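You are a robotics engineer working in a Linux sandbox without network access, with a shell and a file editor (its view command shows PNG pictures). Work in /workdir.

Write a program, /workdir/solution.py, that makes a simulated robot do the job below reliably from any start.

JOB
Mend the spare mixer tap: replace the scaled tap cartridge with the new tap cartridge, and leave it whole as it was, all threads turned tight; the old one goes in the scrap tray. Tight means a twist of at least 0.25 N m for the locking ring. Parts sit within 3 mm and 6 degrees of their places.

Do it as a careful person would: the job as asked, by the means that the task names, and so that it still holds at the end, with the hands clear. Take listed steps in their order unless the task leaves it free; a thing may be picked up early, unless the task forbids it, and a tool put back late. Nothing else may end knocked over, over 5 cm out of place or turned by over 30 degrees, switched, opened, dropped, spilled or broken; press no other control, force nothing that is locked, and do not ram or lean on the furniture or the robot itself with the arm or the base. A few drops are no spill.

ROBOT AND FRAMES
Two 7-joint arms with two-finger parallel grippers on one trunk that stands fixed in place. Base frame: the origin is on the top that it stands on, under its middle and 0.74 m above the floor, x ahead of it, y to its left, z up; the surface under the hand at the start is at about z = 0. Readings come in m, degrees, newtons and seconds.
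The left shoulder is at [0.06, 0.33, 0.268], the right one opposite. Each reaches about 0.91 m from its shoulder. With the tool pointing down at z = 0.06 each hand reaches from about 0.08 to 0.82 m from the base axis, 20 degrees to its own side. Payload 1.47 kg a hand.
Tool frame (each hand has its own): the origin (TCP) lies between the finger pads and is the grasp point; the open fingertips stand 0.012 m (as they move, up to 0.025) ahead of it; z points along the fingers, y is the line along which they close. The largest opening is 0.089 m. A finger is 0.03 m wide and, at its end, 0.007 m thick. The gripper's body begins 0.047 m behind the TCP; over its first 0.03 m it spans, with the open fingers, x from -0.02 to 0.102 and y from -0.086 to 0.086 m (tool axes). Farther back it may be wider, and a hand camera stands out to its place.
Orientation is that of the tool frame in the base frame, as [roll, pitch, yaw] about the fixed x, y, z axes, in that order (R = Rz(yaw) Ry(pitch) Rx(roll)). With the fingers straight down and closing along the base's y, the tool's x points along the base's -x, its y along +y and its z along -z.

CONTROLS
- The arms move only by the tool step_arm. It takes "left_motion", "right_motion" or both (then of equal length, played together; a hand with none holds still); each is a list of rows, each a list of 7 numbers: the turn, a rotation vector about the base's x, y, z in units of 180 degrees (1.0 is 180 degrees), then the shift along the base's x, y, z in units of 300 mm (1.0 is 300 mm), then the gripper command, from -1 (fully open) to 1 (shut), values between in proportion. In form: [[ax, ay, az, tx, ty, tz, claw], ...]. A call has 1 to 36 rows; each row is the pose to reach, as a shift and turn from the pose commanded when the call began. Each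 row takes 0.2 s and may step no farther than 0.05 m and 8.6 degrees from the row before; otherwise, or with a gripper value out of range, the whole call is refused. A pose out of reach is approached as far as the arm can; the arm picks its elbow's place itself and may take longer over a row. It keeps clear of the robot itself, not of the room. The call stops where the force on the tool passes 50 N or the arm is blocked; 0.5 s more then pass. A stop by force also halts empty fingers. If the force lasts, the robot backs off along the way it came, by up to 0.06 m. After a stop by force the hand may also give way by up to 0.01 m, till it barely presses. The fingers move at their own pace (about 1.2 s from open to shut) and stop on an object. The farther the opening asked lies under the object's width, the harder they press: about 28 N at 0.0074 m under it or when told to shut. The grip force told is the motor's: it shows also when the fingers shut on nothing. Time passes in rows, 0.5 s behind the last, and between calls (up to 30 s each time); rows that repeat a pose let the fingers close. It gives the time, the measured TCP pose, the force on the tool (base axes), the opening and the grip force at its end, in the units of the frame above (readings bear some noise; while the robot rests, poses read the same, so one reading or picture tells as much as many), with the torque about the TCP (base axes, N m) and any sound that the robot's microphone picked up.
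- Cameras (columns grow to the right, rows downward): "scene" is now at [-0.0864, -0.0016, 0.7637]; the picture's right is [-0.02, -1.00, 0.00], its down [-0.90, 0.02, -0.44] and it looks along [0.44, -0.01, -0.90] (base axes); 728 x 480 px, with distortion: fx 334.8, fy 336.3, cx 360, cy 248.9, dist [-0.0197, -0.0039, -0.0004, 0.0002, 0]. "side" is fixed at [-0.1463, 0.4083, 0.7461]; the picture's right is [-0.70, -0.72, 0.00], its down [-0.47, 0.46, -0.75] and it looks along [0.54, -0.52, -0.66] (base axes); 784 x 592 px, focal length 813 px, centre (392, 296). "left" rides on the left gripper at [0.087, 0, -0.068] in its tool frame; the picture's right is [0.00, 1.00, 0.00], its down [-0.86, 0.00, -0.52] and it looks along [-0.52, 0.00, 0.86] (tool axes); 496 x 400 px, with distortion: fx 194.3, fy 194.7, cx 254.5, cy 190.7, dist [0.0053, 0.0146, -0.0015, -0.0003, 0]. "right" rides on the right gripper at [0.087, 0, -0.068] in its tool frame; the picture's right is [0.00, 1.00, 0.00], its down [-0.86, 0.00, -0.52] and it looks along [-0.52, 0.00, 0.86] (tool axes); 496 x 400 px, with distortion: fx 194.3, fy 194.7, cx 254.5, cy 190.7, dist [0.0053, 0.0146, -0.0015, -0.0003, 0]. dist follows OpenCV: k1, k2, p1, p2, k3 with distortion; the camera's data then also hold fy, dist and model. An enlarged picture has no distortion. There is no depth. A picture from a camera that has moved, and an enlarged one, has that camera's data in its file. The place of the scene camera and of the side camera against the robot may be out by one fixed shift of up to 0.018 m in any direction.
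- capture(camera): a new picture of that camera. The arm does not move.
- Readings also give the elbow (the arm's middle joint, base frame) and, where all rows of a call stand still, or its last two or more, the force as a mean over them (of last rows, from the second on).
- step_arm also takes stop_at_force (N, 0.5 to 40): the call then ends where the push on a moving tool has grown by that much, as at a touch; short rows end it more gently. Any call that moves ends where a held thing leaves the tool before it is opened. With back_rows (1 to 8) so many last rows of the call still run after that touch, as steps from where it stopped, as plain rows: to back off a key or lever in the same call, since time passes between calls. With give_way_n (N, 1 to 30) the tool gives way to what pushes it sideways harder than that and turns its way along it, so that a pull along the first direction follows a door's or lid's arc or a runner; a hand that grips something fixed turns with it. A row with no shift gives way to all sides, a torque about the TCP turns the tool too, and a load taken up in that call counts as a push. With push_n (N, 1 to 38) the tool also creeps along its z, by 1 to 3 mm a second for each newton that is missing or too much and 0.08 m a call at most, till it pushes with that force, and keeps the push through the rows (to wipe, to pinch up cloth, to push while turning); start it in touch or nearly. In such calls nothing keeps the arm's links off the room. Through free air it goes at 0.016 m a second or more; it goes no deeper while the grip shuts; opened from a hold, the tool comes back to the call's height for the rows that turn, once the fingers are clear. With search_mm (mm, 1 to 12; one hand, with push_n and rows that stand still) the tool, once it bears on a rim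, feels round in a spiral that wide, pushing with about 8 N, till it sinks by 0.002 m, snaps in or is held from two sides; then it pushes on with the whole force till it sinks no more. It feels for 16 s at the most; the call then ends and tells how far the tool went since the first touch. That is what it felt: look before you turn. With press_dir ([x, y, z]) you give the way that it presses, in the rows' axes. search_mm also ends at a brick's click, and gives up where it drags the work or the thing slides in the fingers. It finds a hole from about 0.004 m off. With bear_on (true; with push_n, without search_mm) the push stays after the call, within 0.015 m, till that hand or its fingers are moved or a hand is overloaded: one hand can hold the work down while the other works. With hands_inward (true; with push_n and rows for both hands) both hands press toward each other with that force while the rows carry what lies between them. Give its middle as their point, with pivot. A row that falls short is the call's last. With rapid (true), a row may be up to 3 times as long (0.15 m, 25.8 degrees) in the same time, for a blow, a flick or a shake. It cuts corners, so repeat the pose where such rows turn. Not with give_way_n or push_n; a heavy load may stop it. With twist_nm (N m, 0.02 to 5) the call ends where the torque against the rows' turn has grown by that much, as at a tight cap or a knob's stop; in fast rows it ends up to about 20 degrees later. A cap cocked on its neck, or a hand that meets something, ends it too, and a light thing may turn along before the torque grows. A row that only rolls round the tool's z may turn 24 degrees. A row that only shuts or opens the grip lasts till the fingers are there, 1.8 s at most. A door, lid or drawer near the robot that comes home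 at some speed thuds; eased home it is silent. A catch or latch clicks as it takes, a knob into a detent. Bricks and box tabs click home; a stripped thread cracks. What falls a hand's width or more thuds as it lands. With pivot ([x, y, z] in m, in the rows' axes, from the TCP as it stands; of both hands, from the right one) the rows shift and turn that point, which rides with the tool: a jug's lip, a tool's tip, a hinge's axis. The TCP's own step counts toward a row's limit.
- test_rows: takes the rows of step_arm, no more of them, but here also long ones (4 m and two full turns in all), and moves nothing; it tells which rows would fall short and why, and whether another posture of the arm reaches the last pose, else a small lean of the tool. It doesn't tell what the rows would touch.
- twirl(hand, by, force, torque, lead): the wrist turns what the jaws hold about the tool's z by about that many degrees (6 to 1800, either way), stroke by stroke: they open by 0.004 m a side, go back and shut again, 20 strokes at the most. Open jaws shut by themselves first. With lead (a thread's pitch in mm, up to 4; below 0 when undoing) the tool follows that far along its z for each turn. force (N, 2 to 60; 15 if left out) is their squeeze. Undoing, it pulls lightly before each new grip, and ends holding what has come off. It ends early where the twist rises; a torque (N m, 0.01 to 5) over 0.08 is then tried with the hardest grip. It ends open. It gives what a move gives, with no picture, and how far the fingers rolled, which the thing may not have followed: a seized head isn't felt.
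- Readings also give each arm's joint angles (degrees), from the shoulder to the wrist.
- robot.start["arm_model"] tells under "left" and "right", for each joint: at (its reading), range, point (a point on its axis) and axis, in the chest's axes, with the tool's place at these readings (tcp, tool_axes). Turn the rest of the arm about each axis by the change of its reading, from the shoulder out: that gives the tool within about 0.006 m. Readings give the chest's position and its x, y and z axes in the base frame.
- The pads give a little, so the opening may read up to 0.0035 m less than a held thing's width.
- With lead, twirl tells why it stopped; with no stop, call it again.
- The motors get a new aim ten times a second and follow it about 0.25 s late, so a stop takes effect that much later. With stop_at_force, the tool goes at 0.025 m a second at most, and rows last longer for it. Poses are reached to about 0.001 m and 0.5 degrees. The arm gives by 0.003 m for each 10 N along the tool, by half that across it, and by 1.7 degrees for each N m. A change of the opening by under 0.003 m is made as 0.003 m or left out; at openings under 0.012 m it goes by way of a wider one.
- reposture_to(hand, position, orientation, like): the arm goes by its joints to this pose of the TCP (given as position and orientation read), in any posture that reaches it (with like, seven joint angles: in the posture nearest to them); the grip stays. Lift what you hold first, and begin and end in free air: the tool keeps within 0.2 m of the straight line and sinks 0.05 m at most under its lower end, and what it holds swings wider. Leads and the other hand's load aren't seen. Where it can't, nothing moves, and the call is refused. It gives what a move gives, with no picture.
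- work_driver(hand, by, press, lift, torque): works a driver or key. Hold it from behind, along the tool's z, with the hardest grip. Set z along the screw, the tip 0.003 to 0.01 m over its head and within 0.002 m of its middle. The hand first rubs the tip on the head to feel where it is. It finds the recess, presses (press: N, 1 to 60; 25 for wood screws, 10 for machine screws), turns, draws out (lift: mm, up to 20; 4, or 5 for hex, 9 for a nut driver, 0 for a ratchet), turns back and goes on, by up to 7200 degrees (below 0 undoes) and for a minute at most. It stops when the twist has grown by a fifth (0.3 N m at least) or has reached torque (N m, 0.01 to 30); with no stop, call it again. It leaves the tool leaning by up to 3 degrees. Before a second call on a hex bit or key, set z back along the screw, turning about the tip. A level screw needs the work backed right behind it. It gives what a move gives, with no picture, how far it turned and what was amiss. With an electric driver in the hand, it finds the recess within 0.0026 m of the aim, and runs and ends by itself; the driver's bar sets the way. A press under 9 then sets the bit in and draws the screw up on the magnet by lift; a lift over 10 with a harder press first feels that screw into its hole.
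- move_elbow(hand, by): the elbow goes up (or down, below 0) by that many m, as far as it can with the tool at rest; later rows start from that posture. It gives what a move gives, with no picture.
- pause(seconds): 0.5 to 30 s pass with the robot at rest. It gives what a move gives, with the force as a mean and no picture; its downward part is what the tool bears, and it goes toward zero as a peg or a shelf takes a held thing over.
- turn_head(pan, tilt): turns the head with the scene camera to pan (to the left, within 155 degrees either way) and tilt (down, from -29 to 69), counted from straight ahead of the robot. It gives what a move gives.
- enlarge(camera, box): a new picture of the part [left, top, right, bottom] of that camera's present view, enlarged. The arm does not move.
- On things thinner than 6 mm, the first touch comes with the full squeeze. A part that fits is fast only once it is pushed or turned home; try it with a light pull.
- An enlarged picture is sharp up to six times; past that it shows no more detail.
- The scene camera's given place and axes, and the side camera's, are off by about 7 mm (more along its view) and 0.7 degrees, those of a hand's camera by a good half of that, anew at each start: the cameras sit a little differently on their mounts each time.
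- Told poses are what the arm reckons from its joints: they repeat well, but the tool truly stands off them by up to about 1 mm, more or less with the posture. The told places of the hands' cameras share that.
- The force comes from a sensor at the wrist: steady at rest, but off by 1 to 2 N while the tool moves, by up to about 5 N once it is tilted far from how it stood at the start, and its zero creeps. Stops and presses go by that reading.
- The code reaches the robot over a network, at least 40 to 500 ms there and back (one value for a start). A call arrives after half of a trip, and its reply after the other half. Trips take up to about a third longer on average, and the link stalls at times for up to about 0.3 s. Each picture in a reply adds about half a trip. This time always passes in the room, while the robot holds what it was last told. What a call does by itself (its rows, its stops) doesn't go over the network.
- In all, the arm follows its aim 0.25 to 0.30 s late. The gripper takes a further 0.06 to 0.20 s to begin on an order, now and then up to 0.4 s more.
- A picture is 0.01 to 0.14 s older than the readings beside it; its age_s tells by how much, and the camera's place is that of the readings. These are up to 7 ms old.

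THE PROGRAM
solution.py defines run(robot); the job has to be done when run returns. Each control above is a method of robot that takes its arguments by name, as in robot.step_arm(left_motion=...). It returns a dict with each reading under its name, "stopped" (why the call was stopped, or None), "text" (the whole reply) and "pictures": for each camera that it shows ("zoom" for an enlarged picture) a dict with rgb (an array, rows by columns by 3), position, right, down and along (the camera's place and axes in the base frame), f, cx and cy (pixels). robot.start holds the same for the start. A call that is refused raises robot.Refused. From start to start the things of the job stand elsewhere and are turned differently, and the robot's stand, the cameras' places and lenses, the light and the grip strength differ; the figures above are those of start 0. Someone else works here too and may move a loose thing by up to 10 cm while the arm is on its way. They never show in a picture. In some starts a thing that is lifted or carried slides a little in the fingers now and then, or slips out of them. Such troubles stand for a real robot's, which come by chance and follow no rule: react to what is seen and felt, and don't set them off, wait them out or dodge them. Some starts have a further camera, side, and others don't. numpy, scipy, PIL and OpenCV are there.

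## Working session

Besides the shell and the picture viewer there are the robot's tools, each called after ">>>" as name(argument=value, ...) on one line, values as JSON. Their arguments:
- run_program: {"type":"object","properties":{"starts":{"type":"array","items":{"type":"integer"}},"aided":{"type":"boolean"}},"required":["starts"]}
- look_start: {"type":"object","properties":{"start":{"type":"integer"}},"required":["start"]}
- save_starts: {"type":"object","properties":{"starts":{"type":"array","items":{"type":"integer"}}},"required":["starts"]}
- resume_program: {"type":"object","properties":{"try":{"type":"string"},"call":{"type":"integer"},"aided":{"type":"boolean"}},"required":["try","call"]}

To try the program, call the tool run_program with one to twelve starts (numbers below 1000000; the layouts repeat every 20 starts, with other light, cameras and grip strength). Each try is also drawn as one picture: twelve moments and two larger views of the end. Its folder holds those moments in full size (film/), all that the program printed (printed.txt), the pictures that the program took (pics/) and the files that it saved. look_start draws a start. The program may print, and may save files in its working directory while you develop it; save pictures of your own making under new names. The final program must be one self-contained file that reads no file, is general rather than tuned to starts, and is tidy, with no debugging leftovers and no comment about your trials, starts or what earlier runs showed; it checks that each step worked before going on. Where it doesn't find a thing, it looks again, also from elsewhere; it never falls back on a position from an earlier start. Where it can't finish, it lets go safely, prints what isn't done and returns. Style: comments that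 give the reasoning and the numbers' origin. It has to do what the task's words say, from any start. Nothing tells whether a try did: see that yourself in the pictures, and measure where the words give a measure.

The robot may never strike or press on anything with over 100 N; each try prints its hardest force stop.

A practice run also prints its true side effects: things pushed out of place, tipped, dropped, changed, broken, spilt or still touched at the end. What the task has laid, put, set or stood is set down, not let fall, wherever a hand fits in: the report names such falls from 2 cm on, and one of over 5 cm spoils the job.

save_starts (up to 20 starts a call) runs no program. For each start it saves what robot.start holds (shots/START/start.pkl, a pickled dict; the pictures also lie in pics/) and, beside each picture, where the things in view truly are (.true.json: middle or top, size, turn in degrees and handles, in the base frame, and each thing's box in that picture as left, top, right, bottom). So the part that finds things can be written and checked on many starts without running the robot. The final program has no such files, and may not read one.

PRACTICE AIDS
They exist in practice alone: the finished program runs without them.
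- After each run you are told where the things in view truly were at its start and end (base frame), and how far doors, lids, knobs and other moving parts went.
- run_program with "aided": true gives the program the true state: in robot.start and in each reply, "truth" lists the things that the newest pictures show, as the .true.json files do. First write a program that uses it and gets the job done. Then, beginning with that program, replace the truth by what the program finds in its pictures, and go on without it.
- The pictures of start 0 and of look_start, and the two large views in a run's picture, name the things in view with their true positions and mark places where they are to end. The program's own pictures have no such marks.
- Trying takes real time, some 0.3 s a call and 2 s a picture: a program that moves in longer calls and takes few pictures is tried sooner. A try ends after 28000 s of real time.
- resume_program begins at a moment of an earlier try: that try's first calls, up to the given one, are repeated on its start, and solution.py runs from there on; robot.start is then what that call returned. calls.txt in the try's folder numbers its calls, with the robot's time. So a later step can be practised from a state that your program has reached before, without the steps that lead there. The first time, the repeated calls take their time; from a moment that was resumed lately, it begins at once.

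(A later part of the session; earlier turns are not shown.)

```bash
cd /workdir; sed -n 900,1320p solution.py
```

```text
TRAVEL = 0.25           # TCP height at which a held part clears the tap
STAND_OFF = 0.065       # a part is looked at from this far behind its grip
PARKED = [16, -41, -26, 126, -16, 92, -91]     # joint angles of a parked arm, as read


class Scene:
    """What is known to be where."""

    def __init__(self):
        self.tap = None                             # pose of the tap
        self.fitted = [OLD, RING, DOME, HANDLE]     # the parts that sit square on it, from the bottom up
        self.loose = {}                             # part -> pose, of those that stand or lie about
        self.around = {POSTS: upright()}            # shape -> pose, of trays and leaflet
        self.arms = []

    def things(self, *but):
        """(shape, pose) of all things, hands and carried parts but those named."""
        things = [(shape, pose) for shape, pose in self.around.items() if shape not in but]
        things += [(part.shape, pose) for part, pose in self.loose.items() if part not in but]
        if self.tap and "tap" not in but:
            things.append((tap_shape(*(part for part in self.fitted if part not in but)), self.tap))
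        for arm in self.arms:
            if arm not in but:
                things.append((hand_shape(arm.gap), arm.pose))
                if arm.held and arm.held not in but:
                    things.append((arm.held.shape, arm.held_pose))
        return things

    def floor(self, places):
        """Height of what a thing would stand on at these places."""
        heights = np.zeros(np.shape(places)[:-1])
        for tray in (PARTS_TRAY, SCRAP_TRAY):
            if tray in self.around:
                inside = np.abs(self.around[tray].inverse()(places)[..., :2]).max(-1) < 0.1
                heights = np.where(inside, TRAY_FLOOR, heights)
        if self.tap:
            local = self.tap.inverse()(places)
            inside = (local[..., 0] > -0.06) & (local[..., 0] < 0.115) & (np.abs(local[..., 1]) < 0.06)
            heights = np.where(inside, BLOCK_TOP, heights)
        return heights

    def grounded(self, places):
        return places + UP * (self.floor(places) - places[..., 2])[..., None]

    def headroom(self, grip):
        """How far the hand stays above the floor in a grip."""
        points = grip.pose(hand_points(grip.width))
        return (points[:, 2] - self.floor(points)).min()

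    def vacant(self, points, leeway=0.015):
        """Which points are neither in a loose part, nor by more than leeway in the wall or under the
        leaflet. That leans back by 27 degrees, and a falling part may shift it."""
        vacant = np.ones(points.shape[:-1], bool)
        if WALL in self.around:
            vacant &= self.around[WALL].inverse()(points)[..., 0] < leeway
        if LEAFLET in self.around:
            x, y, z = np.moveaxis(self.around[LEAFLET].inverse()(points), -1, 0)
            vacant &= (np.abs(x) > 0.225 - leeway) | (y < 0.51 * z + leeway) | (y > 0.17)
        for part, pose in self.loose.items():
            vacant &= length(points - pose(UP * part.height / 2)) > 0.015
        return vacant

    def has_room(self, part, pose):
        return self.vacant(pose(part.shape.skin(0.01))).all()

    def could_lie(self, part, pose):
        """Whether a part in this pose rests on the floor, and is not sunk into anything."""
        points = pose(part.shape.skin())
        inner = (points + points.mean(0)) / 2
        return (self.has_room(part, pose) and apart(inner, self.tap.pos).min() > 0.02
                and (inner[:, 2] - self.floor(inner)).min() > -0.004
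                and (points[:, 2] - self.floor(points)).min() < 0.012)

    def lies_on_tap(self, part):
        """Whether a loose part has come to rest on top of the tap."""
        return part in self.loose and self.loose[part](part.shape.middle)[2] > 0.11

    def in_scrap(self, part):
        middle = self.around[SCRAP_TRAY].inverse()(self.loose[part](part.shape.middle))
        return np.abs(middle[:2]).max() < 0.085 and middle[2] < 0.05


class Room:
    """How near points come to some things. Each thing counts as solid down to the table, so a
    hand that is clear at some pose is clear all the way up from there."""

    CELL, CORNER, COUNT = 0.0025, np.array([-0.2, -0.7]), np.array([440, 600])
    SPREADS = np.arange(12) * CELL

    def __init__(self, things):
        tops = np.full(self.COUNT, -1, np.float32)
        for shape, pose in things:
            points = pose(shape.skin())
            np.maximum.at(tops, self.cells(points), points[:, 2])
        # The map of heights, with the things grown sideways by one cell after another.
        self.tops = np.array([cv2.dilate(tops, cv2.getStructuringElement(cv2.MORPH_ELLIPSE, (2 * k + 3,) * 2))
                              for k in range(len(self.SPREADS))])

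    def cells(self, points):
        return tuple(np.clip(np.rint((points[:, :2] - self.CORNER) / self.CELL).astype(int), 0, self.COUNT - 1).T)

    def clearance(self, points):
        """Heights are known better than places, so they are given 2 mm."""
        x, y = self.cells(points)
        near = points[:, 2] - self.tops[-1, x, y] < 0.03
        above = points[near, 2] - self.tops[:, x[near], y[near]] + 0.002
        return np.maximum(above, self.SPREADS[:, None]).min(initial=0.03)

    def bulk(self, place):
        """Mean height of what stands within a hand's width of a place."""
        return self.tops[0][self.cells(grid(place, 0.07, 0.01))].clip(0).mean()


class Arm(Hand):
    """A hand that minds the things around it and the part that it carries."""

    def __init__(self, rig, name, scene):
        super().__init__(rig, name)
        self.scene = scene
        self.grip = None        # the grip last taken
        self.in_hand = None     # the gripped part's pose in the tool frame
        self.held = None        # the part, while it is carried
        scene.arms.append(self)

    @property
    def held_pose(self):
        return self.pose @ self.in_hand

    @property
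    def gripping(self):
        """The pads give, so the gap may read up to 3.5 mm under the part's width."""
        return bool(self.grip) and self.asked_gap == 0 and abs(self.gap - self.grip.width) < 0.004

    def check_hold(self):
        if self.held and not self.gripping:
            raise Mishap(f"the {self.held.name} left the fingers")

    def points(self, pose, width):
        """Points on the forearm, the hand and what it carries, were the tool at this pose."""
        points = [self.forearm(pose), pose(hand_points(width))]
        return np.vstack(points + [(pose @ self.in_hand)(self.held.shape.skin(0.01))] if self.held else points)

    def steer(self, pose, exact=True, **how):
        """Move where the hand should meet nothing."""
        stopped = self.go(pose, **how)
        self.check_hold()
        if stopped:
            raise Mishap(f"the {self.name} hand met something on its way")
        if exact and length(self.pose.pos - pose.pos) > 0.01:
            raise Mishap(f"the {self.name} arm fell short")

    def rise(self, height=TRAVEL):
        if self.pose.pos[2] < height - 0.005:
            self.steer(self.pose.raised_to(height), step=0.015 if self.held else 0.025)

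    def detour(self, start, end, least=1):
        """A route on which the hand turns only where its camera swings clear of the wall."""
        wall = self.scene.around.get(WALL)
        first, last = (pose.shifted(-wall.rot[:, 0] * (wall.inverse()(pose.pos)[0] + 0.16))
                       if wall and wall.inverse()(pose.pos)[0] > -0.15 else pose for pose in (start, end))
        return [first] * (first is not start) + self.route(first, last, least) + [end] * (last is not end)

    def cross(self, poses, gap=None):
        """Go straight up, then across to above the first pose, at the lowest height that clears all.

        Nothing moves unless the arm can go on from there through the poses; tells whether it can.
        """
        room, width = Room(self.scene.things(self)), max(self.gap, gap or 0)
        for height in np.arange(TRAVEL, 0.38, 0.04):
            start, end = self.pose.raised_to(height), poses[0].raised_to(height)
            clear = min(room.clearance(self.points(way, width)) for way in self.detour(start, end, 30))
            if clear > 0.014:
                break
        if clear < min(0.0035, room.clearance(self.points(start, width))):
            return False
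        if not self.reaches([start, *self.detour(start, end, 6), *poses]):
            return False
        self.rise(height)
        for way in self.detour(start, end):
            self.steer(way, gap=gap)
        return True

    def travel(self, pose, gap=None):
        if not self.cross([pose], gap):
            raise Mishap(f"the {self.name} arm cannot go where it should")
        if not self.pose.is_near(pose, 0.002, 0.5):
            self.steer(pose)

    def choose(self, grips, room, back=0.0, margin=0.0035):
        """Take the cheapest of these grips that is clear and in reach, and go above the pose that
        lies so far back from it. None if there is none.

        Clearance takes long to reckon, so it is added to a grip's cost only once that is the lowest.
        """
        queue = [(grip.cost + self.strain(grip.pose), False, index) for index, grip in enumerate(grips)]
        queue, refused = sorted(entry for entry in queue if entry[0] < np.inf), []
        while queue and len(refused) < 12:
            cost, reckoned, index = heapq.heappop(queue)
            pose, width = grips[index][:2]
            if any(pose.is_near(other, 0.03, 25) for other in refused):
                continue
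            if not reckoned:
                clear = min(room.clearance(self.points(pose.back(share * STAND_OFF), width)) for share in (0, 0.4, 1))
                if clear > margin:
                    heapq.heappush(queue, (cost + 20 * max(0, 0.025 - clear), True, index))
            elif self.cross([pose.back(back), pose], None if self.held else min(width + SLACK, OPEN)):
                return grips[index]
            else:
                refused.append(pose)
        return None

    def hover(self, point, height, *rolls):
        """Bring the hand over a point, or near that, at the first of these rolls that the arm can
        take; tells whether it could. Empty fingers open, so as not to hide the point."""
        azimuth, out = self.azimuth(point), np.clip(apart(point, self.shoulder), 0.25, 0.62)
        for short, roll in itertools.product((0, 0.08), rolls):
            pose = Pose(pointing_down(azimuth + roll), at(self.shoulder + heading(azimuth) * (out - short), height))
            if self.held is HANDLE:     # its lever hides what lies straight below
                pose = pose.shifted(0.09 * pose.rot[:, 1] * np.sign(pose.rot[:, 1] @ (self.shoulder - pose.pos)))
            if self.cross([pose], None if self.held else OPEN):
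                if Room(self.scene.things(self)).clearance(self.points(pose, self.gap)) < 0.01:
                    pose = self.pose
                self.steer(pose, rest=1)      # at rest, as a picture is a little older than its pose
                return True
        return False

    def park(self):
        """Out to the side, above the leaflet's top and out of the scene camera's way."""
        place = np.array([0.33, 0.45 * self.side, 0.36])
        pose = Pose(pointing_down(self.azimuth(place) - 110 * self.side), place)
        if not self.pose.is_near(pose, 0.01, 3):
            start = self.pose.raised_to(0.33)
            for way in [start, *self.detour(start, pose)]:
                self.steer(way, exact=False)
            if self.read("joint angles")[5] < 20 or not self.pose.is_near(pose, 0.01, 3):
                self.reposture(pose, PARKED)        # the wrist has flipped over on the way
            if self.read("elbow")[2] < 0.45:        # it sinks outward little by little, toward the side wall
                self.rig.call("move_elbow", hand=self.name, by=0.3)

    def close_on(self, part, pose, grip):
        """Come in round a part from the stand-off, feeling for anything in the way, and grip."""
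        self.grip = grip
        self.settle(grip.pose.back(STAND_OFF))
        self.steer(grip.pose, step=0.005, stop_at_force=6)
        self.settle(grip.pose)
        self.tare()
        self.move(gap=0)
        if not self.gripping:
            raise Mishap(f"the fingers missed the {part.name}")
        self.in_hand = self.pose.inverse() @ pose

    def let_go(self):
        """Take the load off, open, and draw back along the fingers."""
        self.load(0)
        self.held = None
        self.move(gap=min(max(self.gap, self.grip.width) + SLACK, OPEN))
        self.steer(self.pose.back(STAND_OFF), step=0.02, rest=1)

    def get_clear(self):
        """After a mishap: keep a part that is still carried, let go of all else, and go up."""
        if not self.gripping or self.held in self.scene.fitted:
            self.held = None
        if self.grip and not self.held:
            if self.asked_gap == 0:
                self.let_go()
            elif self.pose.is_near(self.grip.pose, STAND_OFF, 10):
                self.go(self.pose.back(STAND_OFF), step=0.02)
        self.rise()


# ------------------------------------------------------------------- looking

SURE, FAIR, POOR = 0.45, 0.34, 0.26     # scores of a part that may lie any way; chance comes near POOR


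class Changes:
    """How a view from the head differs from an earlier one, in the logarithm of brightness.

    Noise stays under 0.1 and soft shadows under 0.25; a part that has come gives far more.
    """

    def __init__(self, earlier, view):
        self.earlier, self.view = earlier, view
        off = np.log(cv2.GaussianBlur(view.rgb + 20, (0, 0), 1) / cv2.GaussianBlur(earlier.rgb + 20, (0, 0), 1))
        self.changed = np.float32(length(off - np.median(off, axis=(0, 1))) > 0.25)
        self.nearby = ndimage.maximum_filter(self.changed, 15)      # 7 pixels, or 2 cm, allow for the camera's error

    def seen(self, points):
        """The parked arms hide the table's near corners. The leaflet does not count: a part may lean on it."""
        past_arms = (points[:, 0] > 0.3) | (np.abs(points[:, 1]) < 0.22)
        return past_arms & self.earlier.shows(points, LEAFLET) & self.view.shows(points, LEAFLET)

    def rule_out(self, part, pose):
        """Whether a good deal of a part in this pose would be in plain sight where nothing has changed,
        although it did not stand there before."""
        if any(shape is part.shape and apart(pose.pos, first.pos) < 0.03 for shape, first in self.earlier.screens):
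            return False
        points = pose(part.shape.skin(0.01))
        return np.mean(self.seen(points) & (self.view.sample(self.nearby, points[None])[0] == 0)) > 0.3

    def spots(self, scene):
        """Middles of the three largest changes that no known thing accounts for."""
        places, square = grid(np.array([0.4, 0.05, 0.02]), 0.6, 0.005), (241, 241)
        free = ndimage.binary_erosion(self.seen(places).reshape(square), iterations=4)
        free &= scene.vacant(places + 0.1 * UP).reshape(square)
        changed = self.view.sample(self.changed, places.reshape(*square, 3)) > 0.5
        labels = ndimage.label(ndimage.binary_opening(changed & free, np.ones((3, 3))))[0].ravel()
        blobs = sorted((places[labels == label] for label in range(1, labels.max() + 1)), key=len, reverse=True)
        return [blob.mean(0) for blob in blobs[:3] if len(blob) > 15]


class Scout:
    """Finds and measures things, and notes them in the scene."""

    def __init__(self, rig, scene, left, clear_view):
        self.rig, self.scene, self.left, self.clear_view = rig, scene, left, clear_view
        self.eyes = Eyes(rig, left)
        self.first = None       # the head's view before anything was touched
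        self.misses = []        # places where a close look did not show the part expected

    def screens(self, *but):
        """All that may hide the things named from a camera."""
        left = self.left
        screens = self.scene.things(left, *but) + [(hand_shape(left.gap, camera=False), left.pose)]
        return screens + [(left.held.shape, left.held_pose)] if left.held and left.held not in but else screens

    def zoom(self, point, size, *but):
        return self.eyes.zoom("left", point, size, self.screens(*but))

    # ---- finding

    def overview(self, pan, *but):
        self.clear_view()
        if length(np.subtract(self.rig.readings["head pan, tilt"], (pan, 62))) > 0.2:
            self.rig.call("turn_head", pan=pan, tilt=62)
        return self.eyes.look("scene", self.screens(*but))

    def outlooks(self, thing, near, step):
        """Wide views with the places to try in them: from over the place where a thing was last
        known, then from the head, then from over the whole table."""
        def places(middle, reach):
            points = grid(at(middle, 0), reach, step)
            return points[self.scene.vacant(points) & (np.abs(points[:, 0] - 0.45) < 0.42)]
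        for roll in () if near is None else (-100, 100, 0):
            if self.left.hover(near, 0.3, roll):
                yield self.eyes.look("left", self.screens(thing)), places(near, 0.17)
        for pan in (0, 25, -25):
            yield self.overview(pan, thing), places((0.45, 0.05), 0.6)
        for middle, roll in itertools.product([(0.35, y, 0) for y in (0.35, 0.1, -0.15)], (-100, 100)):
            if self.left.hover(np.array(middle), 0.33, roll):
                yield self.eyes.look("left", self.screens(thing)), places(middle, 0.27)

    def seek(self, thing, shape, stances, near, least, step):
        """Pose of a standing thing; None if it is not found.

        What a wide view suggests counts only once an enlarged view bears it out.
        """
        yaw, size = 5 * (len(stances) > 1), max(1.3 * shape.extent, 0.12)
        for view, places in self.outlooks(thing, near, step):
            places = self.scene.grounded(places) if thing is NEW else places
            for hint in view.search(shape, stances, places, step, sliding(step / 2, yaw), 0.0015, 8)[:3]:
                if hint.score > 0.12:
                    close = self.eyes.zoom(view.name, hint.pose(shape.middle), size, self.screens(thing))
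                    match = close.refine(shape, hint.pose, sliding(0.002, yaw / 2), 0.002, min(size / 250, 0.002))
                    if match.score > least:
                        return match.pose
        return None

    def find_tap(self, veiled=False):
        """Find the tap wherever it stands; if veiled, without regard to its top."""
        tap, shape = self.scene.tap, VEILED_TAP if veiled else tap_shape(*self.scene.fitted)
        if tap:
            pose = self.seek("tap", shape, yaws(tap.yaw - 40, tap.yaw + 41, 8), tap.pos, 0.27, 0.006)
        else:
            pose = self.seek("tap", shape, yaws(0, 360, 10), None, 0.27, 0.012)
        if not pose:
            raise Failed("the tap was not found")
        self.scene.tap = pose

    def wary(self, view):
        """The view with the edges on and round leaflet and wall counting half: their straight lines
        on grey fit a handle on its side all too well."""
        view.trust = 0.5 + 0.5 * self.scene.vacant(view.ground(), -0.01)
        return view

    def best_match(self, part, view, stances, places, possible=bool):
        """The best possible match of a part in any attitude near these."""
        matches = view.search(part.shape, stances, places, 0.004, tumbling(0.002, 8), keep=8,
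                              possible=functools.partial(self.scene.has_room, part))
        match = next((match for match in matches if match.pose and possible(match.pose)), NO_MATCH)
        if match.pose and not part.is_round:        # the hub may fit with the lever the wrong way round
            matches += view.search(part.shape, [match.pose @ turned for turned in yaws(0, 360, 6)], STILL[None],
                                   0.004, tumbling(0.002, 6))
            match = max((match for match in matches if match.pose and possible(match.pose)), key=by_score)
        return match

    def examine(self, part, spot, yaw):
        """Match of a part near a spot, in any attitude: it may lean on something. Its yaw may be unknown."""
        scene, shape = self.scene, part.shape
        view = self.wary(self.zoom(spot, 1.7 * shape.extent, part))
        headings = range(0, 360, 12) if yaw is None else yaw + np.array([0, 7, -7, 180, 187, 173])
        stances = part.stances(np.arange(0, 360, 22.5), (-40, -25, -10, 0, 10, 25, 40), headings)
        places = grid(at(spot, 0), 0.032, 0.004)
        places = places[scene.vacant(places + 0.04 * UP)]
        places = np.unique(np.vstack([places, scene.grounded(places)]), axis=0)
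        match = self.best_match(part, view, stances, places, functools.partial(scene.could_lie, part))
        if not match.pose:
            return match
        # Plainly standing or lying, if that fits about as well: then the floor tells the height.
        stance, places = part.levelled(match.pose), grid(match.pose(shape.middle), 0.009, 0.003)
        plain = view.search(shape, [stance], scene.grounded(places), 0.003, sliding(0.0015, 3), keep=2)[0]
        return plain if plain.score > 0.85 * match.score and scene.could_lie(part, plain.pose) else match

    def examine_tap(self, part):
        """Match of a part on top of the tap, and whether it sits square there."""
        axis, middle = self.scene.tap.pos, UP * part.height / 2
        view = self.zoom(at(axis, 0.16), 0.14, part)
        reach, rolls = (0.028, range(0, 91, 15)) if part.is_round else (0.02, range(-30, 46, 15))
        places = np.vstack([grid(at(axis, z), reach, 0.004) for z in np.arange(part.seat, part.entry + 0.03, 0.004)])
        stances = [Pose(stance.rot, middle - stance.rot @ middle) for stance in part.stances(rolls, (-20, 0, 20))]
        askew, square = self.best_match(part, view, stances, places), self.match_on_axis(view, part, 0.004)
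```

```bash
cd /workdir; sed -n 1320,1730p solution.py
```

```text
        askew, square = self.best_match(part, view, stances, places), self.match_on_axis(view, part, 0.004)
        return (square, True) if square.score > 0.8 * askew.score else (askew, False)

    def hints(self, part, view, places):
        """The four likeliest (spot, yaw) of a fallen part in a wide view, each at another place."""
        places, hints = self.scene.grounded(places), []
        for hint in view.search(part.shape, part.stances((0, 90, 180, 270)), places[view.shows(places + 0.02 * UP)],
                                0.006, sliding(0.003, 5), 0.0015, 16, functools.partial(self.scene.has_room, part)):
            if hint.score > 0.12 and all(apart(hint.pose(part.shape.middle), spot) > 0.025 for spot, _ in hints):
                hints.append((hint.pose(part.shape.middle), hint.pose.yaw))
        return hints[:4]

    def find_on_table(self, part, near):
        """The best match of a fallen part, with its score halved if there is cause to doubt it.

        The head tells what has changed on the table, which gives hints and tells against chance
        matches. A sure match counts at once, a fair one when four views have shown nothing better.
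        """
        def judged(match):
            doubted = match.pose and (changes.rule_out(part, match.pose) or match.score <= SURE and any(
                apart(match.pose(part.shape.middle), miss) < 0.04 for miss in self.misses))
            return match._replace(score=match.score / 2) if doubted else match
        changes, best = Changes(self.first, self.overview(0, part)), NO_MATCH
        spots = [(spot, None) for spot in changes.spots(self.scene)]
        for count, (view, places) in enumerate(self.outlooks(part, near, 0.006)):
            hints = self.hints(part, self.wary(view), places)
            if view.name == "scene":
                hints, spots = spots + hints, []
            for spot, yaw in hints:
                if view.name == "left" or self.left.hover(spot, 0.3, 0, -100, 100):
                    best = max(best, judged(self.examine(part, spot, yaw)), key=by_score)
                    if best.score > SURE:
                        return best
            if count >= 3 and best.score > FAIR:
                break
        return best

    def find_part(self, part, near):
        """Find a part that has fallen or been moved, on the tap or anywhere about."""
        scene, on_tap, square = self.scene, NO_MATCH, False
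        scene.loose.pop(part, None)
        if part in scene.fitted or apart(near, scene.tap.pos) < 0.1:
            self.find_tap(veiled=True)
            scene.fitted = [other for other in scene.fitted if other is not part]
            self.left.hover(scene.tap.pos, TRAVEL, self.left.roll(self.left.pose), -100, 100)
            on_tap, square = self.examine_tap(part)
        best = on_tap if on_tap.score > SURE else max(on_tap, self.find_on_table(part, near), key=by_score)
        if best.score < POOR:
            raise Failed(f"the {part.name} was not found")
        if square and best is on_tap:
            scene.fitted.append(part)
        else:
            scene.loose[part] = best.pose

    # ---- measuring from where the hand is

    def measure_tap(self, without=None):
        """Measure the tap's axis, and give the view. A part that is left out may hide most of the tap;
        then it is that part's own match which has to bear the measurement out."""
        tap = self.scene.tap
        view = self.zoom(at(tap.pos, 0.14), 0.13, "tap")
        if without:
            view.screens.append((without.shape, tap.shifted(UP * without.seat)))
        shape = tap_shape(*(part for part in self.scene.fitted if part is not without))
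        match = view.search(shape, [Pose(tap.rot)], grid(tap.pos, 0.01, 0.002), 0.002, sliding(0.001))[0]
        if match.score < (0.1 if without else 0.27):
            raise Mishap("the tap is not where it was")
        self.scene.tap = match.pose
        return view

    def measure_spout(self):
        """Measure which way the tap points, from the long edges of its block and spout."""
        tap = self.scene.tap
        view = self.zoom(tap(np.array([0.03, 0, 0.08])), 0.25, "tap")
        match = view.refine(tap_shape(*self.scene.fitted), tap, sliding(0.001, 3), 0.002, 0.0007)
        if match.score < 0.25:
            raise Mishap("the tap is not where it was")
        self.scene.tap = Pose(match.pose.rot, tap.pos)

    def match_on_axis(self, view, part, play=0.0):
        """Match of a part that sits square on the tap's axis, at whatever height. It may be a little
        to one side; a shift toward the camera would pass for one in height, and needs play."""
        tap, across, view.screens = self.scene.tap, view.camera.rot[:, 0], self.screens(part)
        heights = np.arange(part.seat - 0.002, part.entry + 0.003, 0.001)
        places = np.vstack([grid(at(tap.pos, z), play, 0.002) for z in heights])
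        moves = [(UP * MM, STILL), (across * MM / 2, STILL)] + [(np.cross(UP, across) * MM, STILL)] * bool(play)
        stances = [Pose(tap.rot)]
        if not part.is_round:
            moves, stances = moves + [(STILL, UP * 5)], yaws(tap.yaw, tap.yaw + 360, 10)
        return view.search(part.shape, stances, places, 0.002, moves)[0]

    def measure_on_tap(self, part):
        """Measure the tap and its top part, and give the part's pose."""
        match = self.match_on_axis(self.measure_tap(without=part), part)
        if match.score < 0.3:
            raise Mishap(f"the {part.name} is not on the tap")
        return match.pose

    def measure_loose(self, part):
        """Measure a loose part, and give its pose."""
        pose = self.scene.loose[part]
        view = self.zoom(pose(part.shape.middle), 0.12, part)
        turns = not part.is_round or 10 < pose.tilt < 170
        stances = [upright(yaw=yaw) @ Pose(pose.rot) for yaw in (range(-20, 21, 10) if turns else (0,))]
        if pose.plain:
            moves = sliding(0.0012, 5 * turns)
        else:
            moves = tumbling(0.0012, 4, pose.rot.T[:2 if part.is_round else 3])
        match = view.search(part.shape, stances, grid(pose.pos, 0.02, 0.0025), 0.0025, moves)[0]
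        if match.score < 0.33 and part in (DOME, RING) and abs(pose.tilt - 90) < 1:     # on edge, its faces look alike
            stances = [upright(yaw=180) @ stance for stance in stances]
            match = view.search(part.shape, stances, grid(pose(UP * part.height), 0.02, 0.0025), 0.0025, moves)[0]
        if match.score < 0.33:
            self.misses.append(pose(part.shape.middle))
            raise Mishap(f"the {part.name} is not where it was")
        self.scene.loose[part] = match.pose
        return match.pose

    def measure_in_hand(self):
        """See how the carried part sits in the left hand: it may slide and tip between the pads.
        Tells whether it was seen."""
        part, tool, pose = self.left.held, self.left.pose, self.left.held_pose
        (x, y, z), middle = tool.rot.T, UP * part.height / 2
        view = self.zoom(pose(part.shape.middle), 0.11, part)
        rots = [turn(y, tip) @ pose.rot for tip in (0, -10, 10, -20, 20)]
        places = np.array([pose(middle) + (x * a + z * b) * MM for a in range(-8, 9, 2) for b in range(-12, 15, 2)])
        moves = [(x * MM, STILL), (y * MM / 2, STILL), (z * MM, STILL), (STILL, y * 3)]
        moves += [(STILL, pose.rot[:, 2] * 3)] * (not part.is_round)
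        matches = view.search(part.shape, [Pose(rot, -rot @ middle) for rot in rots], places, 0.002, moves)
        matches.append(view.refine(part.shape, pose, moves, 0.001, 0.0003))
        # A large tip is unlikely, and has to fit clearly better.
        match = max(matches, key=lambda match: match.score and match.score - 0.005 * length(pose.turn_to(match.pose)))
        if match.score < 0.27:
            return False
        # Less than this is within the measurement's own error, and the grip is the better guide.
        if not match.pose.is_near(pose, 1.5 * MM, 1.8):
            centred = match.pose.shifted(y * ((pose(middle) - match.pose(middle)) @ y))
            self.left.in_hand = tool.inverse() @ centred
        return True

    def measure_tray(self, tray):
        """Measure a tray; look for it if it is not there."""
        pose, view = self.scene.around[tray], self.eyes.look("left", self.screens(tray))
        match = view.search(tray, yaws(pose.yaw - 8, pose.yaw + 9, 4), grid(pose.pos, 0.03, 0.005), 0.005,
                            sliding(0.003, 2), 0.0015, 2)[0]
        pose = match.pose if match.score > 0.45 else self.seek(tray, tray, yaws(0, 90, 8), pose.pos, 0.4, 0.012)
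        if not pose:
            raise Failed("a tray was not found again")
        self.scene.around[tray] = pose

    # ---- the first look round

    def survey(self):
        scene = self.scene
        for shape, stances in ((LEAFLET, yaws(-150, -29, 5)), (WALL, yaws(-21, 22, 3)),
                               (PARTS_TRAY, yaws(0, 90, 8)), (SCRAP_TRAY, yaws(0, 90, 8))):
            pose = self.seek(shape, shape, stances, None, 0.35, 0.018)
            if pose:
                scene.around[shape] = pose
        if SCRAP_TRAY not in scene.around:
            raise Failed("the scrap tray was not found")
        self.find_tap()
        pose = self.seek(NEW, NEW.shape, [upright()], None, 0.35, 0.006)
        if not pose:
            raise Failed("the new cartridge was not found")
        scene.loose[NEW] = pose

    def calibrate(self):
        """Look at the handle from five sides and heights: that gives the hand camera's true pose and the tap's."""
        scene, left, sightings, wides = self.scene, self.left, [], []
        for roll, height in ((-130, 0.33), (-130, 0.235), (-45, 0.27), (45, 0.33), (130, 0.33)):
            left.travel(Pose(pointing_down(left.azimuth(scene.tap.pos) + roll), at(scene.tap.pos, height)), OPEN)
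            left.move(rest=2)
            handle, reach = scene.tap.shifted(UP * HANDLE.seat), 0.015 if sightings else 0.04
            view = self.zoom(handle(UP * HANDLE.height), 0.06 + 2 * reach, "tap")
            match = view.search(HANDLE.shape, yaws(handle.yaw - 8, handle.yaw + 9, 8), grid(handle.pos, reach, 0.003),
                                0.003, sliding(0.0015, 4, 0.004), 0.0002)[0]
            if match.score < 0.4:
                raise Mishap("the tap is not where it was")
            if not sightings:
                scene.tap = upright(at(match.pose.pos, 0), match.pose.yaw)
            sightings.append((view, match.pose))
            if height > 0.3:
                wides.append((self.eyes.look("left"), left.pose))
        scene.tap, misfit = self.eyes.calibrate(sightings)
        if misfit > 0.7 * MM:
            raise Mishap("the views of the tap do not agree")
        for view, tool in wides:
            view.camera = tool @ self.eyes.mount @ self.eyes.fix
        self.measure_surroundings(wides)

    def measure_surroundings(self, wides):
        """Measure the rest anew in these (view, tool pose), as the head camera is out by up to 2 cm.
        The shift that shows is that camera's, and is passed on to what these views do not take in."""
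        scene, shifts, unseen = self.scene, [], []
        for thing in [shape for shape in scene.around if shape is not POSTS] + [NEW]:
            poses, shape = (scene.loose, NEW.shape) if thing is NEW else (scene.around, thing)
            rough, best = poses[thing], NO_MATCH
            for view, tool in wides:
                view.screens = scene.things(self.left, thing) + [(hand_shape(OPEN, camera=False), tool)]
                match = view.search(shape, [Pose(rough.rot)], grid(rough.pos, 0.03, 0.005), 0.005,
                                    sliding(0.003, 0 if thing is NEW else 2), 0.0015, 2)[0]
                best = max(best, match, key=by_score)
            if best.score > 0.35:
                poses[thing] = best.pose
                shifts.append(best.pose.pos - rough.pos)
            else:
                unseen.append((poses, thing))
        self.eyes.head_shift = np.median(shifts or [STILL], axis=0)
        for poses, thing in unseen:
            poses[thing] = poses[thing].shifted(self.eyes.head_shift)

    def map_bench(self):
        """Places to stand things on, and how far each is from where the table's own colour ends."""
        scene, view = self.scene, self.overview(0)
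        self.first = view
        places = grid(np.array([0.35, 0.25, 0]), 0.5, 0.01).reshape(101, 101, 3)
        hues, floor = view.sample(view.hues(), places), scene.floor(places)
        bare = view.shows(places.reshape(-1, 3)).reshape(101, 101) & (floor == 0)
        wood = length(hues - np.median(hues[bare & (apart(places, scene.tap.pos) < 0.2)], axis=0)) < 0.13
        table = ndimage.binary_closing(wood | ~bare & view.covers(places), iterations=2)
        margins = ndimage.distance_transform_edt(table, 0.01)
        fit = (margins > 0.06) & (wood & bare | (floor == TRAY_FLOOR))
        return places[fit], margins[fit]


# ----------------------------------------------------------------------- job

THREAD = 0.006          # length of the ring's thread; its pitch is 1.5 mm
STROKE = 240            # of the wrist's 350 degrees; turns the ring 1 mm along its thread
MEETING = np.array([0.35, 0, 0.37])     # where level hands can meet, with their cameras above all things


class Job:
    def __init__(self, robot):
        self.rig, self.scene = Rig(robot), Scene()
        self.left, self.right = Arm(self.rig, "left", self.scene), Arm(self.rig, "right", self.scene)
        self.scout = Scout(self.rig, self.scene, self.left, self.clear_view)
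        self.way_out = []       # the right hand's way back from the spout
        self.bench = None       # places to stand things on, and their distances from the table's edge
        self.crowded = {OLD}    # parts that are not to be moved out of another's way, or not again

    def clear_view(self):
        self.let_tap_go()
        self.left.park()
        self.right.park()

    def look_round(self):
        self.scout.survey()
        self.insist(self.scout.calibrate)
        self.bench = self.scout.map_bench()

    # ---- holding the tap

    def hold_tap(self):
        """Grip the spout from its end, leaning out of the left hand's way.

        The tap stands loose and weighs less than the pull that its parts need. The spout climbs
        at 12 degrees; 66 mm from the tap's axis its middle is 87 mm high and 22.8 mm thick.
        """
        if self.way_out:
            return
        left, right, axis, spout = self.left, self.right, self.scene.tap.pos, self.scene.tap.yaw
        outward, sideways = heading(spout), heading(spout + 90)
        # The left hand watches from behind the tap, in case that is moved meanwhile.
        watches = [Pose(pointing_down(spout + off), at(axis - 0.19 * outward, 0.3)) for off in (180, 130)]
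        left.travel(watches[0] if abs(left.roll(watches[0])) < 150 else watches[1])
        start = Pose(pointing_down(min(spout + 10, -70)), np.array([0.36, -0.2, 0.36]))
        for way in right.route(right.pose, start):
            right.steer(way, gap=0.045)
        room = Room(self.scene.things("tap", right, *filter(self.scene.lies_on_tap, self.scene.loose)))
        leans = [(46, 26), (46, 35), (45, 45), (40, 60), (35, 68), (27, 71)]
        inward = [(46, -35), (46, -25)]     # toward the robot: better for a spout that points ahead
        for tilt, side in inward + leans if spout > -65 else leans + inward:
            rot = turn(turn(sideways, -12) @ outward, -side) @ turn(sideways, tilt) @ pointing_down(spout)
            grip = Pose(rot, at(axis, 0.087) + 0.066 * outward).back(0.008)
            before = grip.back(0.05)
            away = UP + 0.35 * outward + sideways * np.sign(side) * max(0, abs(side) - 28) / 55
            way = [before.shifted(0.16 * away), before.shifted(0.08 * away), before, grip]
            if (min(room.clearance(pose(hand_points(0.027))) for pose in way) > 0.0035
                    and right.reaches(way + [grip.shifted(-0.008 * UP)])):
                break
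        else:
            raise Failed("the right hand cannot reach the spout")
        self.way_out = [way[0]]
        try:
            right.steer(way[0])
            self.scout.measure_spout()
            self.way_out = [before, way[0]]
            right.steer(before)
            right.steer(grip, step=0.005, stop_at_force=6)
            right.settle(grip)
            right.tare()
            right.move(gap=0)
            if not 0.019 < right.gap < 0.034:       # wider where the pads catch the spout's end piece
                raise Mishap("the right hand missed the spout")
        except Mishap:
            self.let_tap_go()
            raise

    def let_tap_go(self):
        if self.way_out:
            if self.right.asked_gap == 0:
                self.right.load(0)
                self.right.move(gap=0.045)
            for pose in self.way_out:
                self.right.go(pose, step=0.02)
            self.way_out = []
            self.right.park()

    # ---- picking up and setting down

    def grip_on_tap(self, part, roll=None):
        """Grip the top part on the tap. Gives how far it sits above its seat."""
        left, seat = self.left, self.scene.tap.shifted(UP * part.seat)
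        grips = part.square_grips if roll is None else [part.square_grip(left.azimuth(seat.pos) + roll - seat.yaw)]
        grips = [grip.moved(seat, 0.0005 * length(left.pose.turn_to(seat @ grip.pose))) for grip in grips]
        grip = left.choose(grips, Room(self.scene.things("tap", left, self.right)))
        if not grip:
            raise Mishap(f"the hand cannot get at the {part.name} on the tap")
        left.steer(grip.pose.raised_to(TRAVEL), rest=1)
        seen = self.scout.measure_on_tap(part)
        proud = seen.pos[2] - part.seat
        proud *= proud > 1.5 * MM       # less is the measurement's error
        pose = Pose(seen.rot, at(seen.pos, part.seat + proud))
        grip = grip.moved(pose @ seat.inverse())
        left.steer(grip.pose.back(STAND_OFF))
        left.close_on(part, pose, grip)
        return proud

    def grips_on(self, part):
        """The grips on a loose part that come from above and keep the fingers off the floor."""
        pose, grips = self.scene.loose[part], []
        for grip in part.square_grips + part.other_grips:
            cost = 0.004 * length((pose @ grip.pose).lean)
            if part is HANDLE and grip.use == FITTING:      # the wrist must turn the lever over the spout later
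                roll = abs(self.left.roll(self.scene.tap @ grip.pose))
                cost += 0.0005 * roll + 2 * (roll > 150)
            grips.append(grip.moved(pose, cost))
        return [grip for grip in grips if length(grip.pose.lean) < 62 and self.scene.headroom(grip) > MM]

    def nudge(self, part):
        """Push a part 5 cm out into the open with the shut fingertips, from 25 mm behind it.

        They go 8 mm above its lowest point, or 14 mm to pass over a tray's rim or a lever.
        """
        scene, skin = self.scene, self.scene.loose[part](part.shape.skin())
        middle, others = scene.loose[part](UP * part.height / 2), Room(scene.things(part, *scene.arms))
        pushes, strokes = [], {}
        for course, aside, lift in itertools.product(np.arange(0, 360, 7.5), (0, 0.008, -0.008), (0.008, 0.014)):
            lane = upright(at(middle, skin[:, 2].min() + lift), course) @ upright(aside * LEFT)
            way, (ahead, across, above) = lane.rot[:, 0], lane.inverse()(skin).T
            if others.clearance(np.linspace(middle, middle + 0.05 * way, 10)) > 0.004:
                start = lane(AHEAD * (ahead[(np.abs(across) < 0.015) & (above > -0.002)].min() - 0.025))
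                cost = 10 * (abs(aside) + lift) + 30 * others.bulk(skin.mean(0) + 0.08 * way)
                for azimuth, lean in itertools.product(range(0, 360, 90), [STILL] + RADIAL[::6] + [2.5 * LEFT]):
                    tool = Pose(lane.rot @ turn(lean, 10) @ pointing_down(azimuth), start).back(fingertips(0))
                    if all(others.clearance(tool(hand_points(0)) + far * way) > 0.002 for far in (0.075, 0.04, 0)):
                        pushes.append(Grip(tool, 0, CARRYING, cost + 0.1 * length(lean)))
                        strokes[tool] = 0.075 * way
        for arm in scene.arms:
            push = arm.choose(pushes, Room(scene.things(arm)), STAND_OFF, margin=0.002)
            if push:
                arm.steer(push.pose.back(STAND_OFF), gap=0.001)
                arm.steer(push.pose, step=0.005, stop_at_force=5)
                arm.move(strokes[push.pose], step=0.004, stop_at_force=5)
                arm.go(arm.pose.shifted(-0.1 * strokes[push.pose]))
                arm.steer(arm.pose.back(STAND_OFF), step=0.02)
                return

    def make_room(self, part):
        """Take away the parts that stand within 10 cm of one that cannot be gripped; failing that, nudge it."""
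        scene = self.scene
        self.crowded.add(part)
        neighbours = [other for other, pose in scene.loose.items()
                      if other not in self.crowded and apart(pose.pos, scene.loose[part].pos) < 0.1]
        for other in neighbours:
            self.crowded.add(other)
            self.insist(self.move_away, other)
        if not neighbours:
            self.nudge(part)

    def move_away(self, part):
        self.fetch(part)
        self.set_aside(self.left)

    def approach(self, part):
        """Bring a hand to the stand-off of a grip on a loose part: the left one if that can, and
        squarely if there is room. Gives hand and grip."""
        scene, grips, on_tap = self.scene, self.grips_on(part), self.scene.lies_on_tap(part)
        if on_tap:      # the fingers reach round the tap's top, but must stay above its shoulder
            grips = [grip for grip in grips if grip.pose(hand_points(grip.width))[:, 2].min() > 0.134]
        for arm in scene.arms[:1] if on_tap else scene.arms:
            grip = arm.choose(grips, Room(scene.things(part, arm, on_tap and "tap")), STAND_OFF)
            if grip:
                arm.steer(grip.pose.back(STAND_OFF), rest=1)
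                return arm, grip
            arm.park()
        if not on_tap:
            self.make_room(part)
        raise Mishap(f"the {part.name} lay where no hand could grip it")

    def pick_up(self, part):
        """Grip a loose part and lift it. If it has moved far, the grip is chosen anew."""
        scene, on_tap = self.scene, self.scene.lies_on_tap(part)
        if on_tap:
            self.hold_tap()     # the part may be jammed there
        else:
            self.let_tap_go()
        for _ in range(3):
            pose, (arm, grip) = scene.loose[part], self.approach(part)
```

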